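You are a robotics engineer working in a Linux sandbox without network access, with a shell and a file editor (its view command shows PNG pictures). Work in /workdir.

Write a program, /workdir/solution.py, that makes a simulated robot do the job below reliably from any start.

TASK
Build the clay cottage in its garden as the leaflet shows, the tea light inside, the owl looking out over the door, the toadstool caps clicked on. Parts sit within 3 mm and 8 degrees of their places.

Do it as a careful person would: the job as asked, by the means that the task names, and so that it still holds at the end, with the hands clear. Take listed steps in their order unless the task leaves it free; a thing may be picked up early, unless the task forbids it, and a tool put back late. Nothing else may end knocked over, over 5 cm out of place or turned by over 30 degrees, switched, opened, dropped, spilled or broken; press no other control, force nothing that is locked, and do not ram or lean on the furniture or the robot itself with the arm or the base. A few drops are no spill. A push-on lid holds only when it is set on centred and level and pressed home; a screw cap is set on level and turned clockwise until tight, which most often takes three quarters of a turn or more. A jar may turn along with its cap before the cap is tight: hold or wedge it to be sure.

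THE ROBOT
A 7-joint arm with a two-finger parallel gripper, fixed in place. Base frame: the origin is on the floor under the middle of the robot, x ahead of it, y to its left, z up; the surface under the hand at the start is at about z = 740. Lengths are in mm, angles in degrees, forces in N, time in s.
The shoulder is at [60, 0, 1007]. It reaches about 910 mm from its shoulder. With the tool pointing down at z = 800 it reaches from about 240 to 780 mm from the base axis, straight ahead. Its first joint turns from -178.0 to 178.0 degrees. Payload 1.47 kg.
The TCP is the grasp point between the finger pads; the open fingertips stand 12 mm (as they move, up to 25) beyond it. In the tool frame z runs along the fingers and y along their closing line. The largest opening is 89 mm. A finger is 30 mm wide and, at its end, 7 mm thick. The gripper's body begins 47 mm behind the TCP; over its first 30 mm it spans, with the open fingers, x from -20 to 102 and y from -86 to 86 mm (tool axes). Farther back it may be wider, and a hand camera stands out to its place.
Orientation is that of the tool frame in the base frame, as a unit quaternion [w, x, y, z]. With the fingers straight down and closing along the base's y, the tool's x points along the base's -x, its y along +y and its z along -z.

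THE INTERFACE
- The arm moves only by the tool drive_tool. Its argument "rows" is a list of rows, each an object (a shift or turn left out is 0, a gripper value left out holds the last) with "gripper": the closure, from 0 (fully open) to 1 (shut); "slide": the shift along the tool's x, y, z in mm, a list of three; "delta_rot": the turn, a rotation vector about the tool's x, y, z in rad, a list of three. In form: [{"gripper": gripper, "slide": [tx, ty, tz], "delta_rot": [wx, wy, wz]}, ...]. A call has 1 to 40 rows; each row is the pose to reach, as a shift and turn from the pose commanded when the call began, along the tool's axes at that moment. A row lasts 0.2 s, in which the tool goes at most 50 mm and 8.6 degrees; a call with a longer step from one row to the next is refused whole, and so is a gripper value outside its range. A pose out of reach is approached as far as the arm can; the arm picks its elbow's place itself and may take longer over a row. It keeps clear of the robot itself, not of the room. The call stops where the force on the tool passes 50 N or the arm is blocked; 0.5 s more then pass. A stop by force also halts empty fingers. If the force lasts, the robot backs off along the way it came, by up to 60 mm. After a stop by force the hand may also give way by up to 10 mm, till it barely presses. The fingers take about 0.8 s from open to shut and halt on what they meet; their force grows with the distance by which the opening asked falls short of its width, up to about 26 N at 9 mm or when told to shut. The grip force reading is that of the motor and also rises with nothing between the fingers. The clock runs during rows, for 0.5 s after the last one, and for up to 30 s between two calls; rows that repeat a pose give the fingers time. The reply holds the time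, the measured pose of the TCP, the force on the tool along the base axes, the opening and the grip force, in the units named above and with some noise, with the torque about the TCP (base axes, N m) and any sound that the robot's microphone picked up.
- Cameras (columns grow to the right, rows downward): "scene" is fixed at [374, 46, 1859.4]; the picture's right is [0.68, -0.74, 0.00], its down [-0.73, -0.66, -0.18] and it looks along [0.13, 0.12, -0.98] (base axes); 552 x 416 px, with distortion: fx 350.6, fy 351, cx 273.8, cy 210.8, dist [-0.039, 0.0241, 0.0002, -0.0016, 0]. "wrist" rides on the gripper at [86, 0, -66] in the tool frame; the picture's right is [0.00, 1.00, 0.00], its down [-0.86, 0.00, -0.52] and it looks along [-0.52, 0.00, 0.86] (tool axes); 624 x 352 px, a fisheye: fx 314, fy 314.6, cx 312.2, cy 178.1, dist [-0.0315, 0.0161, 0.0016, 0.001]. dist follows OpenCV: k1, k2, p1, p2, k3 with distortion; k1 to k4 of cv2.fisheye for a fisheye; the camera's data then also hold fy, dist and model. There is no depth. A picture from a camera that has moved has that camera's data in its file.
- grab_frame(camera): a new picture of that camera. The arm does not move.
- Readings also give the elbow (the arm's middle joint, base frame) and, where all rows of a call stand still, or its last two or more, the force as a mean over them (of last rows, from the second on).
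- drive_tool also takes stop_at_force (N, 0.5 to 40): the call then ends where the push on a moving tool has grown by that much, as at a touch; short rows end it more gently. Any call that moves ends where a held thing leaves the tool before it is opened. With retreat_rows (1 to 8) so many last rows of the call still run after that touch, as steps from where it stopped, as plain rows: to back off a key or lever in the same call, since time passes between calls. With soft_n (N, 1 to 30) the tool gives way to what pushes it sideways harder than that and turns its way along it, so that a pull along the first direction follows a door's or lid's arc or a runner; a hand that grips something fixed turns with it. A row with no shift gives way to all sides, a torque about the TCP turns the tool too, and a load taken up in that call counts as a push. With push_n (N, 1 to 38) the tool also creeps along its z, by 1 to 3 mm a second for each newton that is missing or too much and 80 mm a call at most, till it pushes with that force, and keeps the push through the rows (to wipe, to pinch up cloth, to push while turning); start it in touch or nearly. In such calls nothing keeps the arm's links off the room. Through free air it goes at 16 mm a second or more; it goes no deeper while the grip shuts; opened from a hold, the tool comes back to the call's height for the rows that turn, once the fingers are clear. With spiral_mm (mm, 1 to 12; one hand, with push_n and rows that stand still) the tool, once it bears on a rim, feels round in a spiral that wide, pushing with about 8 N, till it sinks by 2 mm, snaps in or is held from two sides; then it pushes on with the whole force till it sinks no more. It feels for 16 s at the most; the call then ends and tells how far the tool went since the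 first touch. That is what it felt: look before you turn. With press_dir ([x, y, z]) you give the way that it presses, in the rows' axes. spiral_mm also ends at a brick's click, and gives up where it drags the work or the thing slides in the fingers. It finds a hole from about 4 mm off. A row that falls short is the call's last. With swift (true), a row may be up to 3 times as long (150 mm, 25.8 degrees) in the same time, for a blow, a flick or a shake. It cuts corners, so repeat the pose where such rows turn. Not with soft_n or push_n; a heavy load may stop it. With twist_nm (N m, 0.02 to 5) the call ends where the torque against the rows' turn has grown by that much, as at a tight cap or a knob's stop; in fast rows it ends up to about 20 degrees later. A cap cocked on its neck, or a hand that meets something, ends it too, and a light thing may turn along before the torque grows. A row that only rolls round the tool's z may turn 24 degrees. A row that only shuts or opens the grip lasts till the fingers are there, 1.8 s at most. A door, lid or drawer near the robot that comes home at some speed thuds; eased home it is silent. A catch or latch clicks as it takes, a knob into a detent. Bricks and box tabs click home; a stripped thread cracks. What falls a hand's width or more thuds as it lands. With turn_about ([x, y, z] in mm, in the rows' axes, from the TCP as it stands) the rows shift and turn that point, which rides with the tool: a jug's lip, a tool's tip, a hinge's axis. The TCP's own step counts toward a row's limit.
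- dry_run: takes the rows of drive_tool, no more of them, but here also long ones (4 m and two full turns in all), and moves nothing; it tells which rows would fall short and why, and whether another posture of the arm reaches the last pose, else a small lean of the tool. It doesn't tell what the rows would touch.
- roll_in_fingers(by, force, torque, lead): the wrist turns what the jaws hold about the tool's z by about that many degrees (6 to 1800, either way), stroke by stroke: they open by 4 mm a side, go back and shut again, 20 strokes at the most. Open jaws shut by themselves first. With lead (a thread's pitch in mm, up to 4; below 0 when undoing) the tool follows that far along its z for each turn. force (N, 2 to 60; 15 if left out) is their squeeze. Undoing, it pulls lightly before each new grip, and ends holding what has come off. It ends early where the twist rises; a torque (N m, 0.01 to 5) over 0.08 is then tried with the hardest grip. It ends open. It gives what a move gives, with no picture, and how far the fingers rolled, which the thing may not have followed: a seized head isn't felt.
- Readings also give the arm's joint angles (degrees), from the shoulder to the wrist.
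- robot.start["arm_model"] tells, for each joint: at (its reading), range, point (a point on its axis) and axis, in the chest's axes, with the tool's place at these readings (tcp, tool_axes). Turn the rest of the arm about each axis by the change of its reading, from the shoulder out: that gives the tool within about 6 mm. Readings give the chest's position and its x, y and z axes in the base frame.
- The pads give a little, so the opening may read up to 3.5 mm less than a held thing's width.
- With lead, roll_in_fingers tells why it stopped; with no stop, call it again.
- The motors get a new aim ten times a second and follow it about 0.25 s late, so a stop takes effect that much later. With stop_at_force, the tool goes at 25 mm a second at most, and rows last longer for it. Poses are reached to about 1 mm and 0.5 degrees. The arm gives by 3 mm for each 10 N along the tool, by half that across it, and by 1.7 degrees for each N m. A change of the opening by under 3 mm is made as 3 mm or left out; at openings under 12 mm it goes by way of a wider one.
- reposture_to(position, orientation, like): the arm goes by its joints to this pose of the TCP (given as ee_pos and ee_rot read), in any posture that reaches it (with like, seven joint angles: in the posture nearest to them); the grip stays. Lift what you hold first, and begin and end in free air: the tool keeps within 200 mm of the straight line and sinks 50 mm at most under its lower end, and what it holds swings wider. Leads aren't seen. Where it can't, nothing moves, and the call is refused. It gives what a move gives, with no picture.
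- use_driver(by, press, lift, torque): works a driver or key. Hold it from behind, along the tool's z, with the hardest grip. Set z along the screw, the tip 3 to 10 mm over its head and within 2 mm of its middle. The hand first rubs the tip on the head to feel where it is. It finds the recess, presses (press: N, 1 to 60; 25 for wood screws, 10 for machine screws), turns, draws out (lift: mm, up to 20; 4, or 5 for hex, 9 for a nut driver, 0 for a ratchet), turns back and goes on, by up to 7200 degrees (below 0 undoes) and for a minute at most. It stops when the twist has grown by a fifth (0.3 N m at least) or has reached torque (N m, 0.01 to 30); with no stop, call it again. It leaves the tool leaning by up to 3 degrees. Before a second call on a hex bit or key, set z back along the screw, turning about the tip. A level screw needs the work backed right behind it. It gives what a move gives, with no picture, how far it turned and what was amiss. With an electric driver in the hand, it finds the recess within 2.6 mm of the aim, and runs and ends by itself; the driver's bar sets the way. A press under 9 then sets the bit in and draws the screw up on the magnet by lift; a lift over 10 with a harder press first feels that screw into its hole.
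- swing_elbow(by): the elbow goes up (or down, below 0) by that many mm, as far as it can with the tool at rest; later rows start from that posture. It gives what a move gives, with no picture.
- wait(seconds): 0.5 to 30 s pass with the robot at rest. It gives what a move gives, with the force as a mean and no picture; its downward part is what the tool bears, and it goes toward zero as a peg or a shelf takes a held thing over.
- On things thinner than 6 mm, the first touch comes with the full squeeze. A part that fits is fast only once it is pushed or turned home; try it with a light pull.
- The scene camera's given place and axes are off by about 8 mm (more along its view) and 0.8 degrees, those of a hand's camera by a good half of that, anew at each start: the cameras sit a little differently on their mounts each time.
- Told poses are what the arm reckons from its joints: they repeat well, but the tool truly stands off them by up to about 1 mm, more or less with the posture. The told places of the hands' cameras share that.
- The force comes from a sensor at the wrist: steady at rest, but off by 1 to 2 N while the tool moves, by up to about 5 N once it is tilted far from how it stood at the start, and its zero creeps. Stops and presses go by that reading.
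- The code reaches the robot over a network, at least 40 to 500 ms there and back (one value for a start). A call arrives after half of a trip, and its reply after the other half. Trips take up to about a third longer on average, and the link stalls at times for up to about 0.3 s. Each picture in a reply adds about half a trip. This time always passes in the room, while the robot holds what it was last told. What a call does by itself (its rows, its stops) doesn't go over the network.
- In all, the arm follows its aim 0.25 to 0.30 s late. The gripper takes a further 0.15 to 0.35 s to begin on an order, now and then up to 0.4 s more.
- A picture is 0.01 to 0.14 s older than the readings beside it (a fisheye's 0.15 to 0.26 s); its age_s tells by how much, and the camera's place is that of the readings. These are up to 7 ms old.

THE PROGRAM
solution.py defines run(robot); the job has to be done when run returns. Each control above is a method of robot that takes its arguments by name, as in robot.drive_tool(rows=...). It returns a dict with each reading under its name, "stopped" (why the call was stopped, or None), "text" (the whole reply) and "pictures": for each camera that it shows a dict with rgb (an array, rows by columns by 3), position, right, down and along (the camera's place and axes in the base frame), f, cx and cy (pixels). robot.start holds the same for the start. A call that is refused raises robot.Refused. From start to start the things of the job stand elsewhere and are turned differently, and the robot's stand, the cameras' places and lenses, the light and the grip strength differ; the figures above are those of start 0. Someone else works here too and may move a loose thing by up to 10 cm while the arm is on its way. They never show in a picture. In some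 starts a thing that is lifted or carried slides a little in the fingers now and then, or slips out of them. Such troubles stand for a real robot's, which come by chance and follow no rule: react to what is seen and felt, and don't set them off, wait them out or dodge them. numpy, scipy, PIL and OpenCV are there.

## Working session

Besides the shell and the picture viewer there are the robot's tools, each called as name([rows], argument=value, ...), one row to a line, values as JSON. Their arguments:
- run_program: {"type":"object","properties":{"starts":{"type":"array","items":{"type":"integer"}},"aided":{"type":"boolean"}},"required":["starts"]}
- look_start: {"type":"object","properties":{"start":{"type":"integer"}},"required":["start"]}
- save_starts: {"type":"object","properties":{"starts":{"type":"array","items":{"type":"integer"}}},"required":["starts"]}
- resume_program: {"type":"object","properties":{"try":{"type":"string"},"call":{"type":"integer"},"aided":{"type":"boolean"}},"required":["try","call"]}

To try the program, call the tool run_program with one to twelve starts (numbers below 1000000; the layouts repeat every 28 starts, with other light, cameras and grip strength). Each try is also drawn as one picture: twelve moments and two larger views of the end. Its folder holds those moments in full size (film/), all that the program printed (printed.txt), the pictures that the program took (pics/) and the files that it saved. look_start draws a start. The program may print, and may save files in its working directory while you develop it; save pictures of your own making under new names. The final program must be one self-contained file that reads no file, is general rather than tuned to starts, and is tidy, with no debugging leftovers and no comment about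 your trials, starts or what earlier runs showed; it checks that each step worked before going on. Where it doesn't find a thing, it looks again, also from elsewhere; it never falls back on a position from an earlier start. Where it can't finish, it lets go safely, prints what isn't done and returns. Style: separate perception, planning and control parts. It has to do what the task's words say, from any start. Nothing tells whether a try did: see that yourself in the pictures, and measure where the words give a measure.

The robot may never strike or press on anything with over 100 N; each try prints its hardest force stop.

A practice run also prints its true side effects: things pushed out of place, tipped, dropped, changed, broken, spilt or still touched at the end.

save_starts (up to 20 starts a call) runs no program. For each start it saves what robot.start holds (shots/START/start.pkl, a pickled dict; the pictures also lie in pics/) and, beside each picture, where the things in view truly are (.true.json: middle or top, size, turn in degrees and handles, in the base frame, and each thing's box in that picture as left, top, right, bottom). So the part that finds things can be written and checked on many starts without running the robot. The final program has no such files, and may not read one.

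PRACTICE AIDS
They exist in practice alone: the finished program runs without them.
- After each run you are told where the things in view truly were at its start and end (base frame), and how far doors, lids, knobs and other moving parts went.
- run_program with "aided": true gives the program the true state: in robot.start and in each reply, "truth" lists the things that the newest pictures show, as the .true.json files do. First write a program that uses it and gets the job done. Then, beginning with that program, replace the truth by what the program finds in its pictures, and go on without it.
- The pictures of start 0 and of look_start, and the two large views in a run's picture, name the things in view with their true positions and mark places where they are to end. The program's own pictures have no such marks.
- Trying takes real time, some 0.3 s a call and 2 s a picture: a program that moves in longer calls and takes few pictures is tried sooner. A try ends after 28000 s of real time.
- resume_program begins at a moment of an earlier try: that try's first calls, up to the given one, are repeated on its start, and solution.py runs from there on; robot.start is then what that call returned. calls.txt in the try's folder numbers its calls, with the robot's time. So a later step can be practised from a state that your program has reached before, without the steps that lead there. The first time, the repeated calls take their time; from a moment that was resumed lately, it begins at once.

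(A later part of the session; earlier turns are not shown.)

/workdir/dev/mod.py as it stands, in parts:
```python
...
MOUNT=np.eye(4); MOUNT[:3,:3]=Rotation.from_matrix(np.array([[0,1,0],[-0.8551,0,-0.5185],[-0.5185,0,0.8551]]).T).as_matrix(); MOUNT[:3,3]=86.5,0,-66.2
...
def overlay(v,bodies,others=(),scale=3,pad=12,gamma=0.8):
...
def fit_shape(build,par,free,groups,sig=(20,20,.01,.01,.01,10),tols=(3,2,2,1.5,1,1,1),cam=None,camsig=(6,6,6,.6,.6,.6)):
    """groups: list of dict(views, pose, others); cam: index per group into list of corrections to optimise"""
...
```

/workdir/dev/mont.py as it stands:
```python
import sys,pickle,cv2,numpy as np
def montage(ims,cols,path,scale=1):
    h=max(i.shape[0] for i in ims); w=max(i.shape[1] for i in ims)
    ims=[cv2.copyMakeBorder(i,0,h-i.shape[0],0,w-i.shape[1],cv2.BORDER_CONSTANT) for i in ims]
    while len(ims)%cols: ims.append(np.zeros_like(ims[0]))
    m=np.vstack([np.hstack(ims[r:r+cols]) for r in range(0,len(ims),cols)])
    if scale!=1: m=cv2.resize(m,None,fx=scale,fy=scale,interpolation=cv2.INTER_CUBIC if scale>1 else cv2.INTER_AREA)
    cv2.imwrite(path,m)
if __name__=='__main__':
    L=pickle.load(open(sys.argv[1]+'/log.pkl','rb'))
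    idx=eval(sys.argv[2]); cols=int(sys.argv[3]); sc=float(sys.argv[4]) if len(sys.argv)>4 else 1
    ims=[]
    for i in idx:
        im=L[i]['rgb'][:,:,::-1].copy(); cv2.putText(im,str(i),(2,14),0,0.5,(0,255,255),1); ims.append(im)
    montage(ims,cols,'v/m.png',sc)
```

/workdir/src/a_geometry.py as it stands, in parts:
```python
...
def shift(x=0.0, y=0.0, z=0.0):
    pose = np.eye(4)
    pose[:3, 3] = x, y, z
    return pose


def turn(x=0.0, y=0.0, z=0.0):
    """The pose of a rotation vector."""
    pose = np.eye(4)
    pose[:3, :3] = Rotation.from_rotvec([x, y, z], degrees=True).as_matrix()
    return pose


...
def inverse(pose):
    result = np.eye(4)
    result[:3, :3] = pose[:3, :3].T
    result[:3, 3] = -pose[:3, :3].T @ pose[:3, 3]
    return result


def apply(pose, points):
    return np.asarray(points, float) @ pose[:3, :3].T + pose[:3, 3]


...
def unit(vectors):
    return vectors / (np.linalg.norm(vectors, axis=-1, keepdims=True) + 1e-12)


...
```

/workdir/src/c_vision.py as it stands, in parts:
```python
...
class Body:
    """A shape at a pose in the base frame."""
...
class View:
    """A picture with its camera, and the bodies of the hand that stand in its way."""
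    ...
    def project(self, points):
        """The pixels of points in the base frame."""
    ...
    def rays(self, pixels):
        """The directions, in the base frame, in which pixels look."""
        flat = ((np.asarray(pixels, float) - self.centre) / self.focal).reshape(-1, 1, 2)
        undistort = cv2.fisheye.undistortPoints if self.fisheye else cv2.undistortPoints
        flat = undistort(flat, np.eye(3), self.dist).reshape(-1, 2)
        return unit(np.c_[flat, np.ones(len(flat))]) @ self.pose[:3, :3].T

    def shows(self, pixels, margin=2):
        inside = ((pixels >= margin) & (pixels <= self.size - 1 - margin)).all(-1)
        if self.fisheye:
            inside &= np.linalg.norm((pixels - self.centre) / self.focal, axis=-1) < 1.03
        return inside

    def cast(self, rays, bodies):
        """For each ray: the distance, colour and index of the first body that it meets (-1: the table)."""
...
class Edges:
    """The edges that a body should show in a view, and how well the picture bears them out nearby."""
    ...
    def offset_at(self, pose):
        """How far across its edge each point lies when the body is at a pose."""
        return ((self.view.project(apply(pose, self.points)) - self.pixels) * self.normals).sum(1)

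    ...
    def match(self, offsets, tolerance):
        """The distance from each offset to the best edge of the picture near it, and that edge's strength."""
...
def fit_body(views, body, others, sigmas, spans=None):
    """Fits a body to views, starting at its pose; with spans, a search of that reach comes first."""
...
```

run_program(starts=[20,5,12,7], aided=true)

```text
start 20: the program ran to its end; ended at 83 s after 68 calls; force stops 0; side effects: none; picture: runs/006_start20/film.png
truly, at the start (base frame, mm): garden plate middle [470.0, 15.0, 780.0], turned -178.0 degrees; electric tea light middle [404.0, -442.0, 758.0], turned 90.0 degrees; cottage door middle [397.0, 182.0, 773.0], turned -70.0 degrees; doorway gable middle [546.0, 236.0, 802.0], turned -70.0 degrees; cottage side wall middle [446.0, 200.0, 782.0], turned -70.0 degrees; window gable middle [595.0, 254.0, 802.0], turned -70.0 degrees; cottage side wall middle [495.0, 218.0, 782.0], turned -70.0 degrees; cottage roof middle [416.0, -290.0, 783.0], turned -134.0 degrees; chimney middle [409.0, -135.0, 759.0], turned 166.0 degrees; chimney pot middle [585.0, -272.0, 748.0], turned 92.0 degrees; little owl middle [328.0, -416.0, 759.0], turned -22.0 degrees; large fir tier middle [422.0, 344.0, 750.0], turned 21.0 degrees; medium fir tier middle [672.0, 382.0, 750.0], turned 6.0 degrees; small fir tier middle [324.0, 179.0, 757.0], turned 163.0 degrees; picket fence middle [624.0, -289.0, 759.0], turned 74.0 degrees; picket fence middle [499.0, -428.0, 759.0], turned 24.0 degrees
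truly, at the end (base frame, mm): garden plate middle [470.0, 15.0, 780.0], turned -178.0 degrees; electric tea light middle [404.0, -442.0, 758.0], turned 90.0 degrees; cottage door middle [397.0, 182.0, 773.0], turned -70.0 degrees; doorway gable middle [546.0, 236.0, 802.0], turned -70.0 degrees; cottage side wall middle [446.0, 200.0, 782.0], turned -70.0 degrees; window gable middle [595.0, 254.0, 802.0], turned -70.0 degrees; cottage side wall middle [495.0, 218.0, 782.0], turned -70.0 degrees; cottage roof middle [416.0, -290.0, 783.0], turned -134.0 degrees; chimney middle [409.0, -135.0, 759.0], turned 166.0 degrees; chimney pot middle [585.0, -272.0, 748.0], turned 92.0 degrees; little owl middle [328.0, -416.0, 759.0], turned -22.0 degrees; large fir tier middle [422.0, 344.0, 750.0], turned 21.0 degrees; medium fir tier middle [672.0, 382.0, 750.0], turned 6.0 degrees; small fir tier middle [324.0, 179.0, 757.0], turned 163.0 degrees; picket fence middle [624.0, -289.0, 759.0], turned 74.0 degrees; picket fence middle [499.0, -428.0, 759.0], turned 24.0 degrees
reaches the last pose from here)', 'would fall short': 'row 2 (row 2: the arm is stretched; short by 74.0 mm and 0.0 degrees; no clear posture reaches the last pose from here)', 'truth': [{'name': 'garden plate', 'centre': [470.0, 15.0, 780.0], 'size': [250.0, 184.0, 80.0], 'yaw': -178.0, 'tilt': 0, 'foot_top_z': [740.0, 820.0]}, {'name': 'electric tea light', 'centre': [404.0, -442.0, 758.0], 'size': [37.0, 37.0, 36.0], 'yaw': 90.0, 'tilt': 0, 'foot_top_z': [740.0, 776.0]}, {'name': 'cottage door', 'centre': [397.0, 182.0, 773.0], 'size': [28.0, 13.0, 54.0], 'yaw': -70.0, 'tilt': 0, 'foot_top_z': [746.0, 800.0]}, {'name': 'doorway gable', 'centre': [546.0, 236.0, 802.0], 'size': [100.0, 14.0, 112.0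], 'yaw': -70.0, 'tilt': 0, 'foot_top_z': [746.0, 858.0]}, {'name': 'cottage side wall', 'centre': [446.0, 200.0, 782.0], 'size': [74.0, 9.0, 72.0], 'yaw': -70.0, 'tilt': 0, 'foot_top_z': [746.0, 818.0]}, {'name': 'window gable', 'centre': [595.0, 254.0, 802.0], 'size': [100.0, 14.0, 112.0], 'yaw': -70.0, 'tilt': 0, 'foot_top_z': [746.0, 858.0]}, {'name': 'cottage side wall', 'centre': [495.0, 218.0, 782.0], 'size': [74.0, 9.0, 72.0], 'yaw': -70.0, 'tilt': 0, 'foot_top_z': [746.0, 818.0]}, {'name': 'cottage roof', 'centre': [416.0, -290.0, 783.0], 'size': [124.0, 109.0, 86.0], 'yaw': -134.0, 'tilt': 0, 'foot_top_z': [740.0, 826.0]}, {'name': 'chimney', 'centre': [409.0, -135.0, 759.0], 'size': [26.0, 26.0, 39.0], 'yaw': 166.0, 'tilt': 0, 'foot_top_z': [740.0, 779.0]}, {'name': 'chimney pot', 'centre': [585.0, -272.0, 748.0], 'size': [16.0, 16.0, 16.0], 'yaw': 92.0, 'tilt': 0, 'foot_top_z': [740.0, 756.0]}, {'name': 'little owl', 'centre': [328.0, -416.0, 759.0], 'size': [24.0, 22.0, 38.0], 'yaw': -22.0, 'tilt': 0, 'foot_top_z': [740.0, 778.0]}, {'name': 'large fir tier', 'centre': [422.0, 344.0, 750.0], 'size': [54.0, 54.0, 20.0], 'yaw': 21.0, 'tilt': 0, 'foot_top_z': [740.0, 760.0]}, {'name': 'medium fir tier', 'centre': [672.0, 382.0, 750.0], 'size': [44.0, 44.0, 20.0], 'yaw': 6.0, 'tilt': 0, 'foot_top_z': [740.0, 760.0]}, {'name': 'small fir tier', 'centre': [324.0, 179.0, 757.0], 'size': [32.0, 32.0, 34.0], 'yaw': 163.0, 'tilt': 0, 'foot_top_z': [740.0, 774.0]}, {'name': 'picket fence', 'centre': [624.0, -289.0, 759.0], 'size': [62.0, 14.0, 39.0], 'yaw': 74.0, 'tilt': 0, 'foot_top_z': [740.0, 779.0]}, {'name': 'picket fence', 'centre': [499.0, -428.0, 759.0], 'size': [62.0, 14.0, 39.0], 'yaw': 24.0, 'tilt': 0, 'foot_top_z': [740.0, 779.0]}], 'pictures': {}}

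start 5: the program ran to its end; ended at 35 s after 24 calls; force stops 0; side effects: none; picture: runs/006_start5/film.png
truly, at the start (base frame, mm): garden plate middle [451.0, 350.0, 780.0], turned -42.0 degrees; electric tea light middle [340.0, 254.0, 758.0], turned -22.0 degrees; cottage door middle [272.0, 437.0, 773.0], turned -42.0 degrees; doorway gable middle [377.0, 555.0, 802.0], turned -42.0 degrees; cottage side wall middle [307.0, 476.0, 782.0], turned -42.0 degrees; window gable middle [412.0, 594.0, 802.0], turned -42.0 degrees; cottage side wall middle [341.0, 515.0, 782.0], turned -42.0 degrees; cottage roof middle [695.0, 284.0, 783.0], turned -153.0 degrees; chimney middle [707.0, 47.0, 759.0], turned -37.0 degrees; chimney pot middle [544.0, 193.0, 748.0], turned -71.0 degrees; little owl middle [755.0, 183.0, 759.0], turned -116.0 degrees; large fir tier middle [127.0, 560.0, 750.0], turned 98.0 degrees; medium fir tier middle [205.0, 516.0, 750.0], turned -55.0 degrees; small fir tier middle [530.0, 514.0, 757.0], turned -72.0 degrees; picket fence middle [625.0, 199.0, 759.0], turned -63.0 degrees; picket fence middle [896.0, 197.0, 759.0], turned -163.0 degrees
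truly, at the end (base frame, mm): garden plate middle [451.0, 350.0, 780.0], turned -42.0 degrees; electric tea light middle [340.0, 254.0, 758.0], turned -22.0 degrees; cottage door middle [272.0, 437.0, 773.0], turned -42.0 degrees; doorway gable middle [377.0, 555.0, 802.0], turned -42.0 degrees; cottage side wall middle [307.0, 476.0, 782.0], turned -42.0 degrees; window gable middle [412.0, 594.0, 802.0], turned -42.0 degrees; cottage side wall middle [341.0, 515.0, 782.0], turned -42.0 degrees; cottage roof middle [695.0, 284.0, 783.0], turned -153.0 degrees; chimney middle [707.0, 47.0, 759.0], turned -37.0 degrees; chimney pot middle [544.0, 193.0, 748.0], turned -71.0 degrees; little owl middle [755.0, 183.0, 759.0], turned -116.0 degrees; large fir tier middle [127.0, 560.0, 750.0], turned 98.0 degrees; medium fir tier middle [205.0, 516.0, 750.0], turned -55.0 degrees; small fir tier middle [530.0, 514.0, 757.0], turned -72.0 degrees; picket fence middle [625.0, 199.0, 759.0], turned -63.0 degrees; picket fence middle [896.0, 197.0, 759.0], turned -163.0 degrees

move [ 511. -260. 1129.] err 2.0 None

start 12: the program ran to its end; ended at 38 s after 24 calls; force stops 0; side effects: none; picture: runs/006_start12/film.png
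truly, at the start (base frame, mm): garden plate middle [330.0, 523.0, 780.0], turned 136.0 degrees; electric tea light middle [199.0, 400.0, 758.0], turned 0.0 degrees; cottage door middle [125.0, 621.0, 773.0], turned -48.0 degrees; doorway gable middle [244.0, 727.0, 802.0], turned -48.0 degrees; cottage side wall middle [164.0, 656.0, 782.0], turned -48.0 degrees; window gable middle [282.0, 761.0, 802.0], turned -48.0 degrees; cottage side wall middle [203.0, 691.0, 782.0], turned -48.0 degrees; cottage roof middle [502.0, 301.0, 783.0], turned 165.0 degrees; chimney middle [562.0, 479.0, 759.0], turned 68.0 degrees; chimney pot middle [430.0, 196.0, 748.0], turned 15.0 degrees; little owl middle [687.0, 152.0, 759.0], turned 26.0 degrees; large fir tier middle [163.0, 804.0, 750.0], turned -44.0 degrees; medium fir tier middle [136.0, 512.0, 750.0], turned 52.0 degrees; small fir tier middle [53.0, 695.0, 757.0], turned -30.0 degrees; picket fence middle [497.0, 129.0, 759.0], turned -24.0 degrees; picket fence middle [617.0, 167.0, 759.0], turned -146.0 degrees
truly, at the end (base frame, mm): garden plate middle [330.0, 523.0, 780.0], turned 136.0 degrees; electric tea light middle [199.0, 400.0, 758.0], turned 0.0 degrees; cottage door middle [125.0, 621.0, 773.0], turned -48.0 degrees; doorway gable middle [244.0, 727.0, 802.0], turned -48.0 degrees; cottage side wall middle [164.0, 656.0, 782.0], turned -48.0 degrees; window gable middle [282.0, 761.0, 802.0], turned -48.0 degrees; cottage side wall middle [203.0, 691.0, 782.0], turned -48.0 degrees; cottage roof middle [502.0, 301.0, 783.0], turned 165.0 degrees; chimney middle [562.0, 479.0, 759.0], turned 68.0 degrees; chimney pot middle [430.0, 196.0, 748.0], turned 15.0 degrees; little owl middle [687.0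, 152.0, 759.0], turned 26.0 degrees; large fir tier middle [163.0, 804.0, 750.0], turned -44.0 degrees; medium fir tier middle [136.0, 512.0, 750.0], turned 52.0 degrees; small fir tier middle [53.0, 695.0, 757.0], turned -30.0 degrees; picket fence middle [497.0, 129.0, 759.0], turned -24.0 degrees; picket fence middle [617.0, 167.0, 759.0], turned -146.0 degrees

start 7: the program ran to its end; ended at 34 s after 24 calls; force stops 0; side effects: none; picture: runs/006_start7/film.png
truly, at the start (base frame, mm): garden plate middle [478.0, 277.0, 780.0], turned -153.0 degrees; electric tea light middle [397.0, 61.0, 758.0], turned -124.0 degrees; cottage door middle [199.0, 263.0, 773.0], turned -38.0 degrees; doorway gable middle [295.0, 388.0, 802.0], turned -38.0 degrees; cottage side wall middle [230.0, 304.0, 782.0], turned -38.0 degrees; window gable middle [327.0, 430.0, 802.0], turned -38.0 degrees; cottage side wall middle [262.0, 345.0, 782.0], turned -38.0 degrees; cottage roof middle [714.0, 171.0, 783.0], turned -65.0 degrees; chimney middle [782.0, -99.0, 759.0], turned -14.0 degrees; chimney pot middle [333.0, 95.0, 748.0], turned 43.0 degrees; little owl middle [654.0, -139.0, 759.0], turned 100.0 degrees; large fir tier middle [94.0, 452.0, 750.0], turned -165.0 degrees; medium fir tier middle [334.0, 674.0, 750.0], turned 83.0 degrees; small fir tier middle [425.0, 547.0, 757.0], turned 76.0 degrees; picket fence middle [514.0, -23.0, 759.0], turned -52.0 degrees; picket fence middle [583.0, 50.0, 759.0], turned 71.0 degrees
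truly, at the end (base frame, mm): garden plate middle [478.0, 277.0, 780.0], turned -153.0 degrees; electric tea light middle [397.0, 61.0, 758.0], turned -124.0 degrees; cottage door middle [199.0, 263.0, 773.0], turned -38.0 degrees; doorway gable middle [295.0, 388.0, 802.0], turned -38.0 degrees; cottage side wall middle [230.0, 304.0, 782.0], turned -38.0 degrees; window gable middle [327.0, 430.0, 802.0], turned -38.0 degrees; cottage side wall middle [262.0, 345.0, 782.0], turned -38.0 degrees; cottage roof middle [714.0, 171.0, 783.0], turned -65.0 degrees; chimney middle [782.0, -99.0, 759.0], turned -14.0 degrees; chimney pot middle [333.0, 95.0, 748.0], turned 43.0 degrees; little owl middle [654.0, -139.0, 759.0], turned 100.0 degrees; large fir tier middle [94.0, 452.0, 750.0], turned -165.0 degrees; medium fir tier middle [334.0, 674.0, 750.0], turned 83.0 degrees; small fir tier middle [425.0, 547.0, 757.0], turned 76.0 degrees; picket fence middle [514.0, -23.0, 759.0], turned -52.0 degrees; picket fence middle [583.0, 50.0, 759.0], turned 71.0 degrees
```

```bash
cd /workdir; cut -c1-200 runs/006_start20/printed.txt | head -16; python3 - <<'EOF'
import sys; sys.path.insert(0,'dev')
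from mont import *
ims=[]
for s in (5,7):
    L=pickle.load(open(f'runs/006_start{s}/log.pkl','rb'))
    ims+=[p['rgb'][:,:,::-1] for p in L[1:7]]
L=pickle.load(open(f'runs/006_start20/log.pkl','rb'))
ims+=[L[i]['rgb'][:,:,::-1] for i in (10,14,17)]
montage(ims,3,'v/m.png')
EOF
```

```text
0.1 40.9 80.0 80.0 0.0
0.2 44.2 70.8 70.8 0.0
0.3 47.4 62.1 62.1 0.0
0.4 50.7 52.9 52.9 0.2
0.5 53.9 43.9 43.9 0.0
0.6 57.2 36.1 36.1 0.0
0.7 60.4 26.9 26.9 0.1
0.8 63.7 17.9 17.9 0.2
0.9 67.0 8.1 8.1 0.1
1.0 70.2 0.0 0.0 22.0
0.85 73.5 12.9 12.9 0.0
0.5 76.9 44.9 44.9 0.1
0 80.4 88.8 88.8 0.0
{'stopped': None, 'text': 'would fall short: row 2 (row 2: the arm is stretched; short by 74.0 mm and 0.0 degrees; no clear posture reaches the last pose from here)', 'would fall short': 'row 2 (row 2
```

View /workdir/v/m.png

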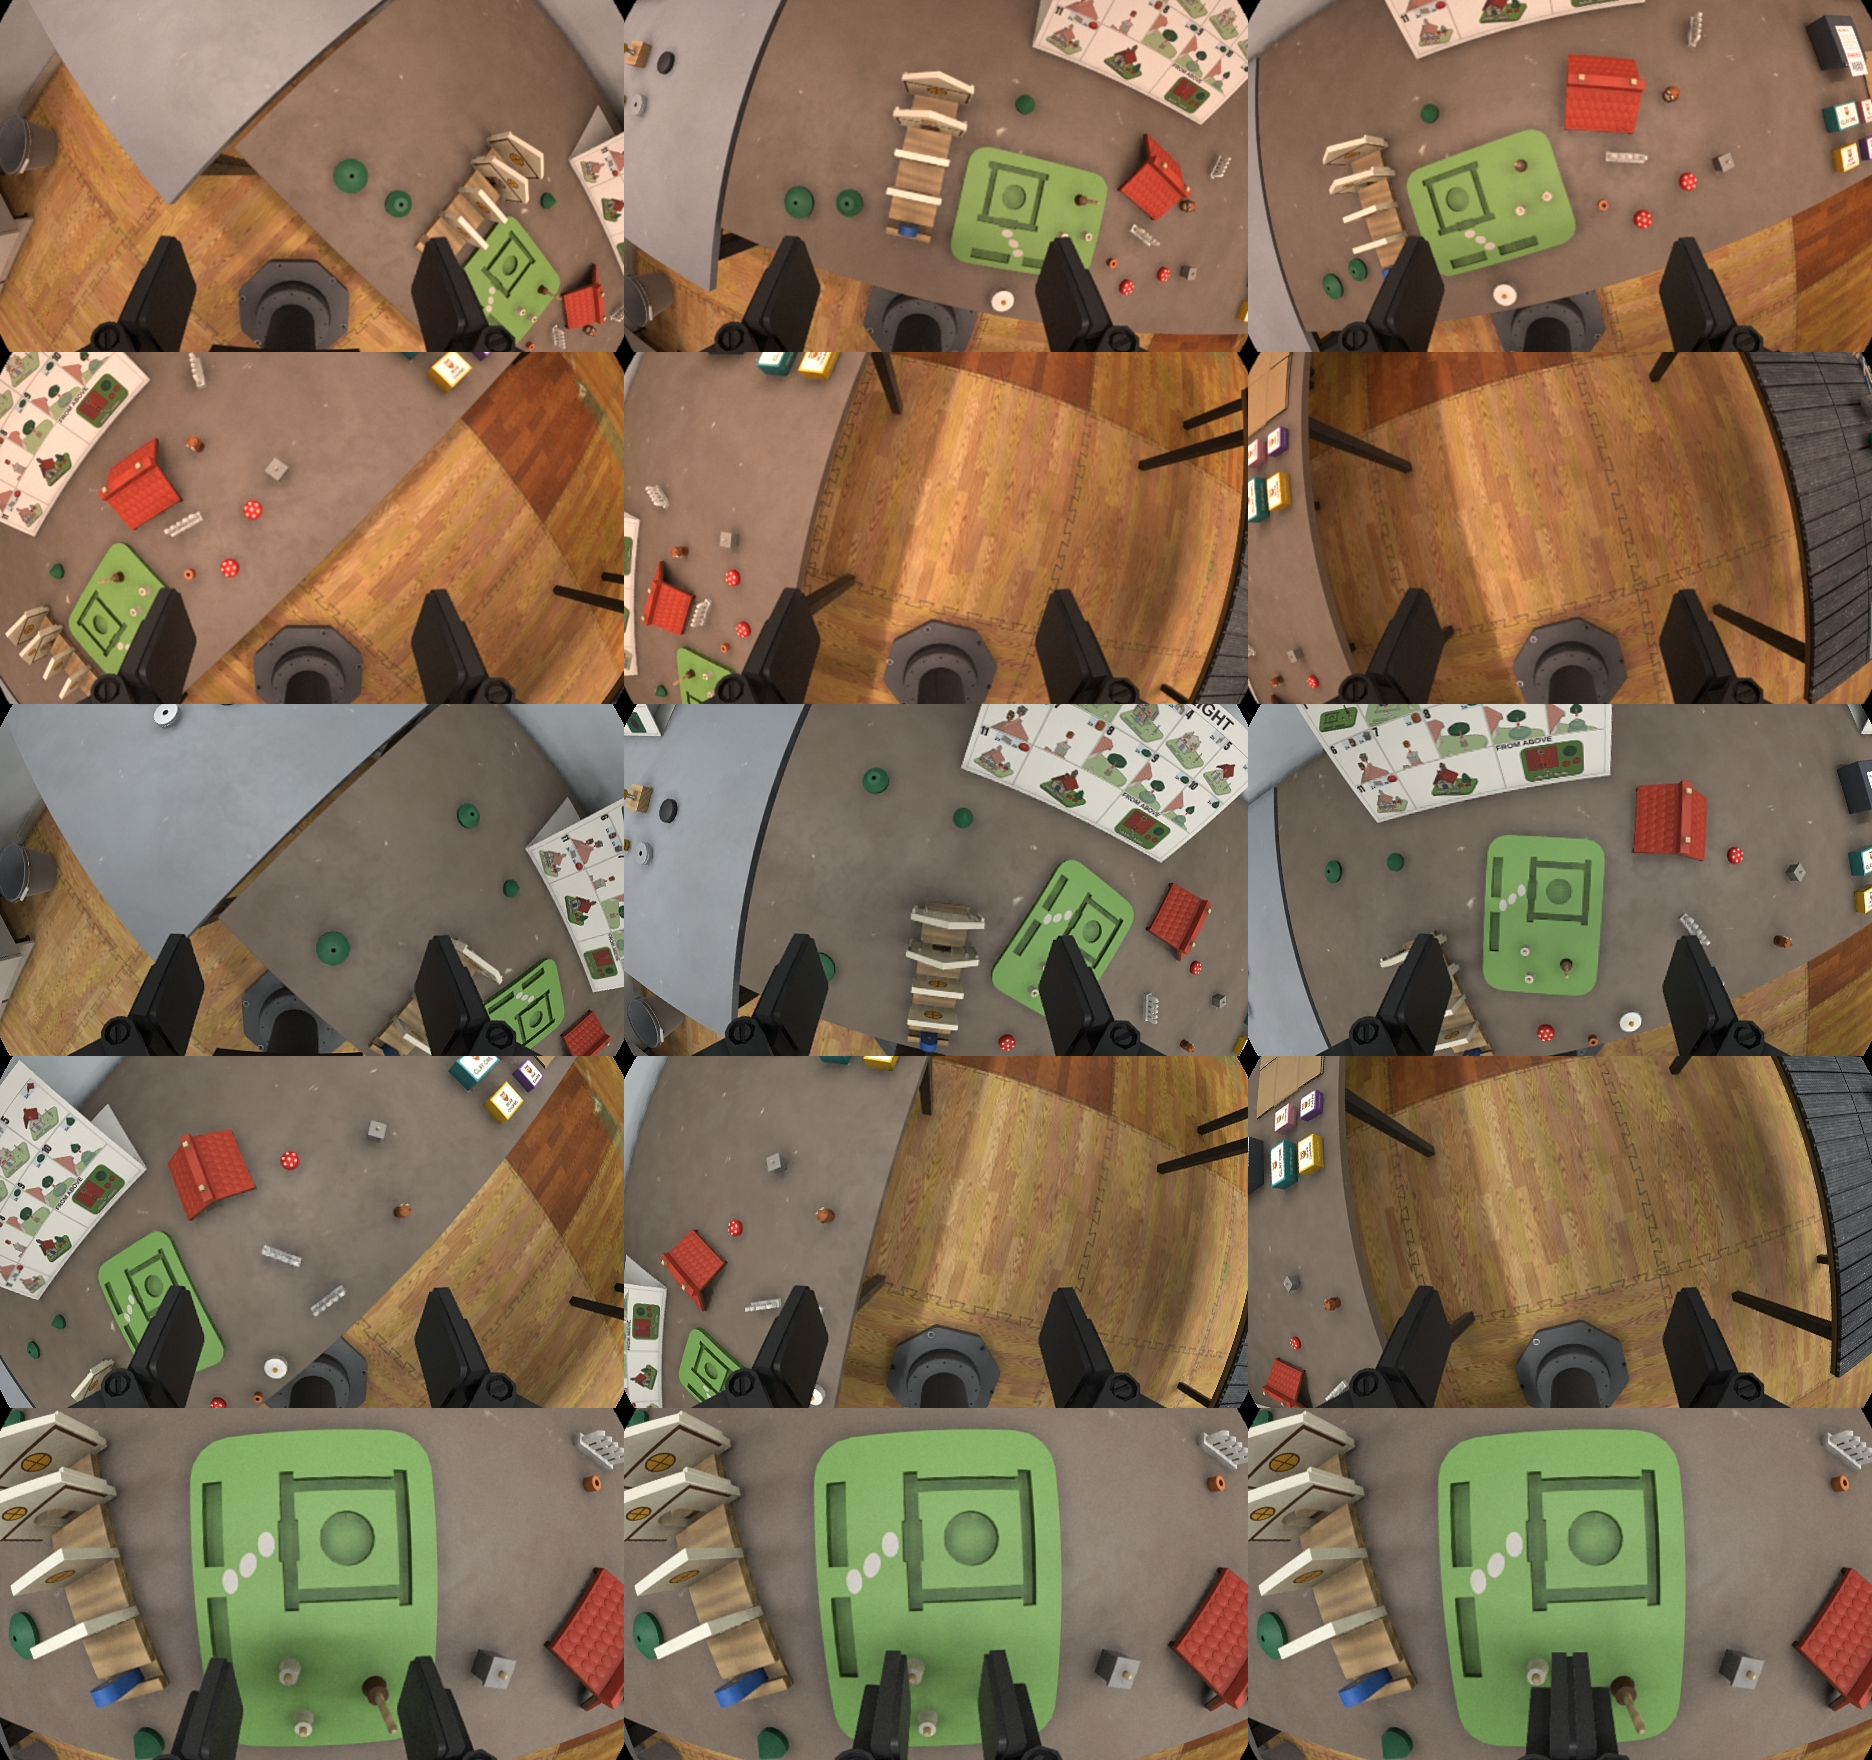

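```bash
cd /workdir; cat > dev/m_fing.py <<'EOF'
exec(open('/workdir/dev/mod.py').read())
corr,_,PP=pickle.load(open('dev/cal5.pkl','rb'))
L=pickle.load(open('runs/006_start20/log.pkl','rb'))
ims=[]
for i in (9,11,14,17):
    v=View(L[i],corr); w=L[i]['opening']; h=w/2; t0=np.sqrt(55**2-(h-9)**2)-29.9
    def fing(t,hh,th,th2,X,t2,X2,th3):
        S=[]
        for s in (-1,1):
            S.append((np.array([(x,s*y,z) for x in (-X,X) for y,z in ((hh,t),(hh+th,t),(hh+th2,t-40),(hh,t-40))]),(35,35,35)))
            S.append((np.array([(x,s*y,z) for x in (-X2,X2) for y,z in ((hh,t-t2),(hh+th3,t-t2),(hh+th3+3,t-60),(hh,t-60))]),(35,35,35)))
        return S
    g=[dict(views=[v],pose=v.told@inverse(MOUNT))]
    print(w,h,t0)
    par,sh=fit_shape(fing,dict(t=t0,hh=h,th=7,th2=8,X=15,t2=30,X2=11,th3=13),['t','hh','th','th2','t2','th3'],g,sig=(.01,)*6)
    ims.append(overlay(v,[Body('',sh,g[0]['pose'])],scale=2.5,gamma=.5,pad=25))
montage(ims,2,'v/m.png')
EOF
python3 dev/m_fing.py | grep -v pose
```

```text
70.8 35.4 18.34976683881488
{'t': 17.01, 'hh': 35.68, 'th': 7.36, 'th2': 7.89, 'X': 15.0, 't2': 27.71, 'X2': 11.0, 'th3': 11.62}
 weak: ['th2', 't2'] rms,share [0.28 0.77]
52.9 26.45 22.258388587071977
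{'t': 20.96, 'hh': 26.62, 'th': 7.43, 'th2': 7.63, 'X': 15.0, 't2': 28.31, 'X2': 11.0, 'th3': 12.0}
 weak: ['th2', 't2'] rms,share [0.27 0.76]
26.9 13.45 24.919681684592078
{'t': 23.69, 'hh': 13.64, 'th': 7.1, 'th2': 7.63, 'X': 15.0, 't2': 28.31, 'X2': 11.0, 'th3': 12.42}
 weak: ['th2', 't2'] rms,share [0.28 0.78]
0.0 0.0 24.358639865002147
{'t': 23.03, 'hh': -0.24, 'th': 6.3, 'th2': 8.98, 'X': 15.0, 't2': 28.83, 'X2': 11.0, 'th3': 12.48}
 weak: ['hh', 'th', 'th2', 't2', 'th3'] rms,share [0.35 0.56]
```

View /workdir/v/m.png

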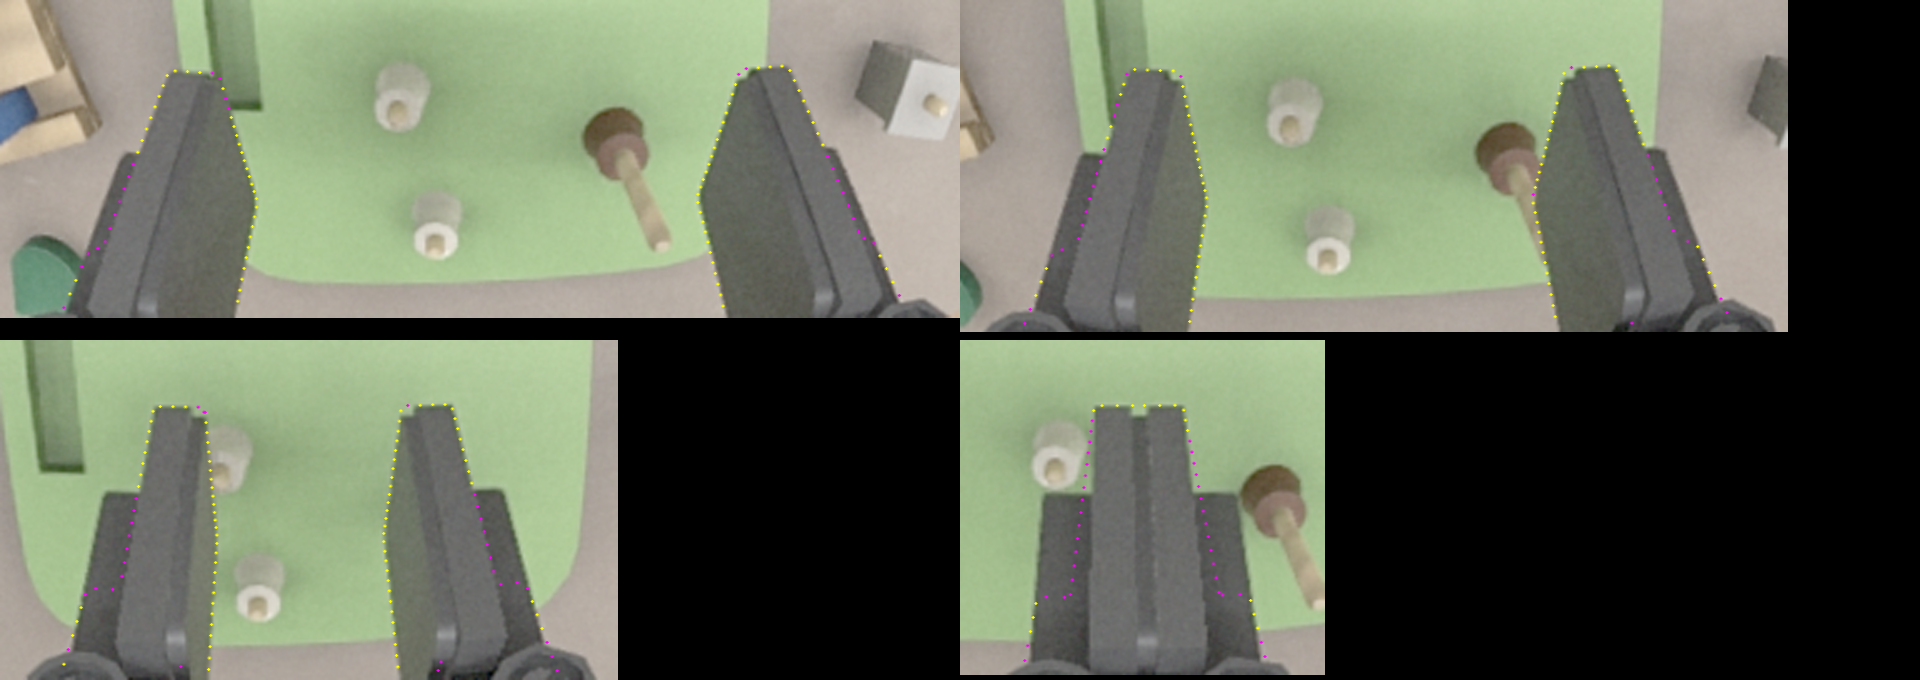

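```bash
cd /workdir; cat > dev/lib.py <<'EOF'
import pickle,sys,time,json,glob
sys.path.insert(0,'/workdir/dev')
from mont import montage
for _f in sorted(glob.glob('/workdir/src/*.py')): exec(compile(open(_f).read(),_f,'exec'))
np.set_printoptions(precision=2,suppress=True,linewidth=170)
NAMES={'garden plate':'plate','electric tea light':'tea light','cottage door':'door','doorway gable':'doorway gable','cottage side wall':'side wall','window gable':'window gable','cottage roof':'roof','chimney':'chimney','chimney pot':'chimney pot','little owl':'owl','large fir tier':'large tier','medium fir tier':'medium tier','small fir tier':'small tier','picket fence':'fence'}
def true_body(t):
    n=NAMES[t['name']]; P=shift(t['centre'][0],t['centre'][1],t['foot_top_z'][0])@turn(z=t['yaw'])
    if 'gable' in n: P=P@shift(y=-2.4)
    return Body(n,SHAPES[n],P)
def overlay(v,bodies,others=(),scale=3,pad=12,gamma=0.8):
    E=[Edges(v,b,[o for o in list(bodies)+list(others) if o is not b],5,most=3000) for b in bodies]
    px=np.vstack([e.pixels for e in E])
    if not len(px): return np.zeros((10,10,3),np.uint8)
    lo=np.maximum(px.min(0)-pad,0).astype(int); hi=np.minimum(px.max(0)+pad,v.size).astype(int)
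    im=(255*(v.rgb[lo[1]:hi[1],lo[0]:hi[0],::-1]/255)**gamma).astype(np.uint8)
    im=cv2.resize(im,None,fx=scale,fy=scale,interpolation=cv2.INTER_CUBIC)
    for e,b in zip(E,bodies):
        if not len(e): continue
        er,st=e.match(e.offset_at(b.pose),1.0)
        for p,a,s in zip(e.pixels,er,st):
            c=(0,255,255) if abs(a)<0.8 and s>0.4 else (255,0,255)
            cv2.circle(im,tuple((((p-lo+0.5)*scale-0.5)*16).astype(int)),14,c,-1,cv2.LINE_AA,4)
    return im
EOF
cat > dev/col.py <<'EOF'
exec(open('/workdir/dev/lib.py').read())
from collections import defaultdict
D=defaultdict(list)
def feat(c): 
    l=np.log(np.asarray(c,float)+8); return np.stack([l.mean(-1),l[...,0]-l[...,1],l[...,2]-l[...,1]],-1)
for s in range(28):
    st=pickle.load(open(f'shots/{s}/start.pkl','rb')); v=View(st['pictures']['wrist'])
    B=[true_body(t) for t in json.load(open(f'shots/{s}/pics/000_wrist.true.json'))['things']]
    B=[b for b in B if (lambda p:v.shows(p,20) and (p[1]<220 or 215<p[0]<400))(v.project(b.middle))]
    tabs=[];res=[]
    for b in B:
        f=fit_body([v],b,[o for o in B if o is not b],(20,20,.01,.01,.01,1),(16,16,0,0,0,0))
        if f.score<0.45: continue
        b=b.at(f.pose); px=v.project(apply(b.pose,b.shape.corners)); lo=np.maximum(px.min(0)-8,0).astype(int); hi=np.minimum(px.max(0)+8,v.size-1).astype(int)
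        g=np.stack(np.meshgrid(np.arange(lo[0],hi[0]),np.arange(lo[1],hi[1])),-1); sh=g.shape[:2]
        d,c,o=v.cast(v.rays(g.reshape(-1,2)),[b]); o=o.reshape(sh); c=c.reshape(*sh,3); im=v.rgb[lo[1]:hi[1],lo[0]:hi[0]]
        top=(o==0)&(c.sum(2)>0.8*b.shape.colours[0].sum())&(np.abs(unit(c)-unit(b.shape.colours[0])).sum(2)<.01); top=ndimage.binary_erosion(top)
        ring=~ndimage.binary_dilation(o==0,iterations=4)
        if top.sum()>3:
            res.append((b.name,np.median(im[top],0)))
            if b.name not in('door','side wall','doorway gable','window gable'): tabs.append(np.median(im[ring],0))
    if tabs:
        T=np.median(tabs,0); D['T'].append(feat(T))
        for t in tabs: D['table'].append(feat(t)-feat(T))
        for n,c in res: D[n].append(feat(c)-feat(T))
for n,a in D.items():
    a=np.array(a); print('%-14s'%n,len(a),np.median(a,0),a.min(0),a.max(0))
EOF
python3 dev/col.py
```

```text
T              28 [ 4.76  0.11 -0.12] [ 4.59  0.07 -0.2 ] [ 4.95  0.26 -0.08]
table          160 [0. 0. 0.] [-0.16 -0.03 -0.04] [0.12 0.06 0.03]
plate          21 [ 0.11 -0.36 -0.43] [ 0.05 -0.38 -0.45] [ 0.18 -0.33 -0.36]
tea light      17 [ 0.71 -0.1   0.09] [ 0.63 -0.16  0.06] [ 0.8  -0.07  0.11]
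door           16 [-0.08 -0.5   0.56] [-0.14 -0.55  0.45] [ 0.04 -0.32  0.6 ]
doorway gable  18 [ 0.66 -0.08  0.02] [ 0.6  -0.15 -0.01] [ 0.74 -0.07  0.04]
side wall      40 [ 0.7  -0.09  0.04] [ 0.62 -0.17  0.  ] [ 0.82 -0.07  0.09]
window gable   16 [ 0.65 -0.08  0.02] [ 0.6  -0.15  0.01] [ 0.74 -0.06  0.05]
large tier     10 [-0.34 -0.61 -0.19] [-0.43 -0.64 -0.21] [-0.19 -0.57 -0.17]
medium tier    16 [-0.38 -0.64 -0.21] [-0.5  -0.68 -0.23] [ 0.24 -0.05 -0.04]
small tier     14 [-0.59 -0.65 -0.22] [-0.67 -0.69 -0.26] [ 0.19 -0.04 -0.01]
chimney pot    12 [ 0.15  0.27 -0.21] [ 0.11  0.24 -0.27] [ 0.26  0.3  -0.19]
chimney        17 [ 0.29 -0.08  0.06] [ 0.23 -0.09  0.05] [ 0.35 -0.06  0.08]
owl            13 [-0.03  0.31 -0.27] [-0.22  0.29 -0.3 ] [ 0.08  0.35 -0.21]
fence          26 [ 0.46 -0.08  0.07] [ 0.36 -0.11  0.05] [ 0.59 -0.05  0.09]
roof           14 [-0.21  0.73 -0.09] [-0.36  0.62 -0.16] [-0.1   0.79 -0.04]
```

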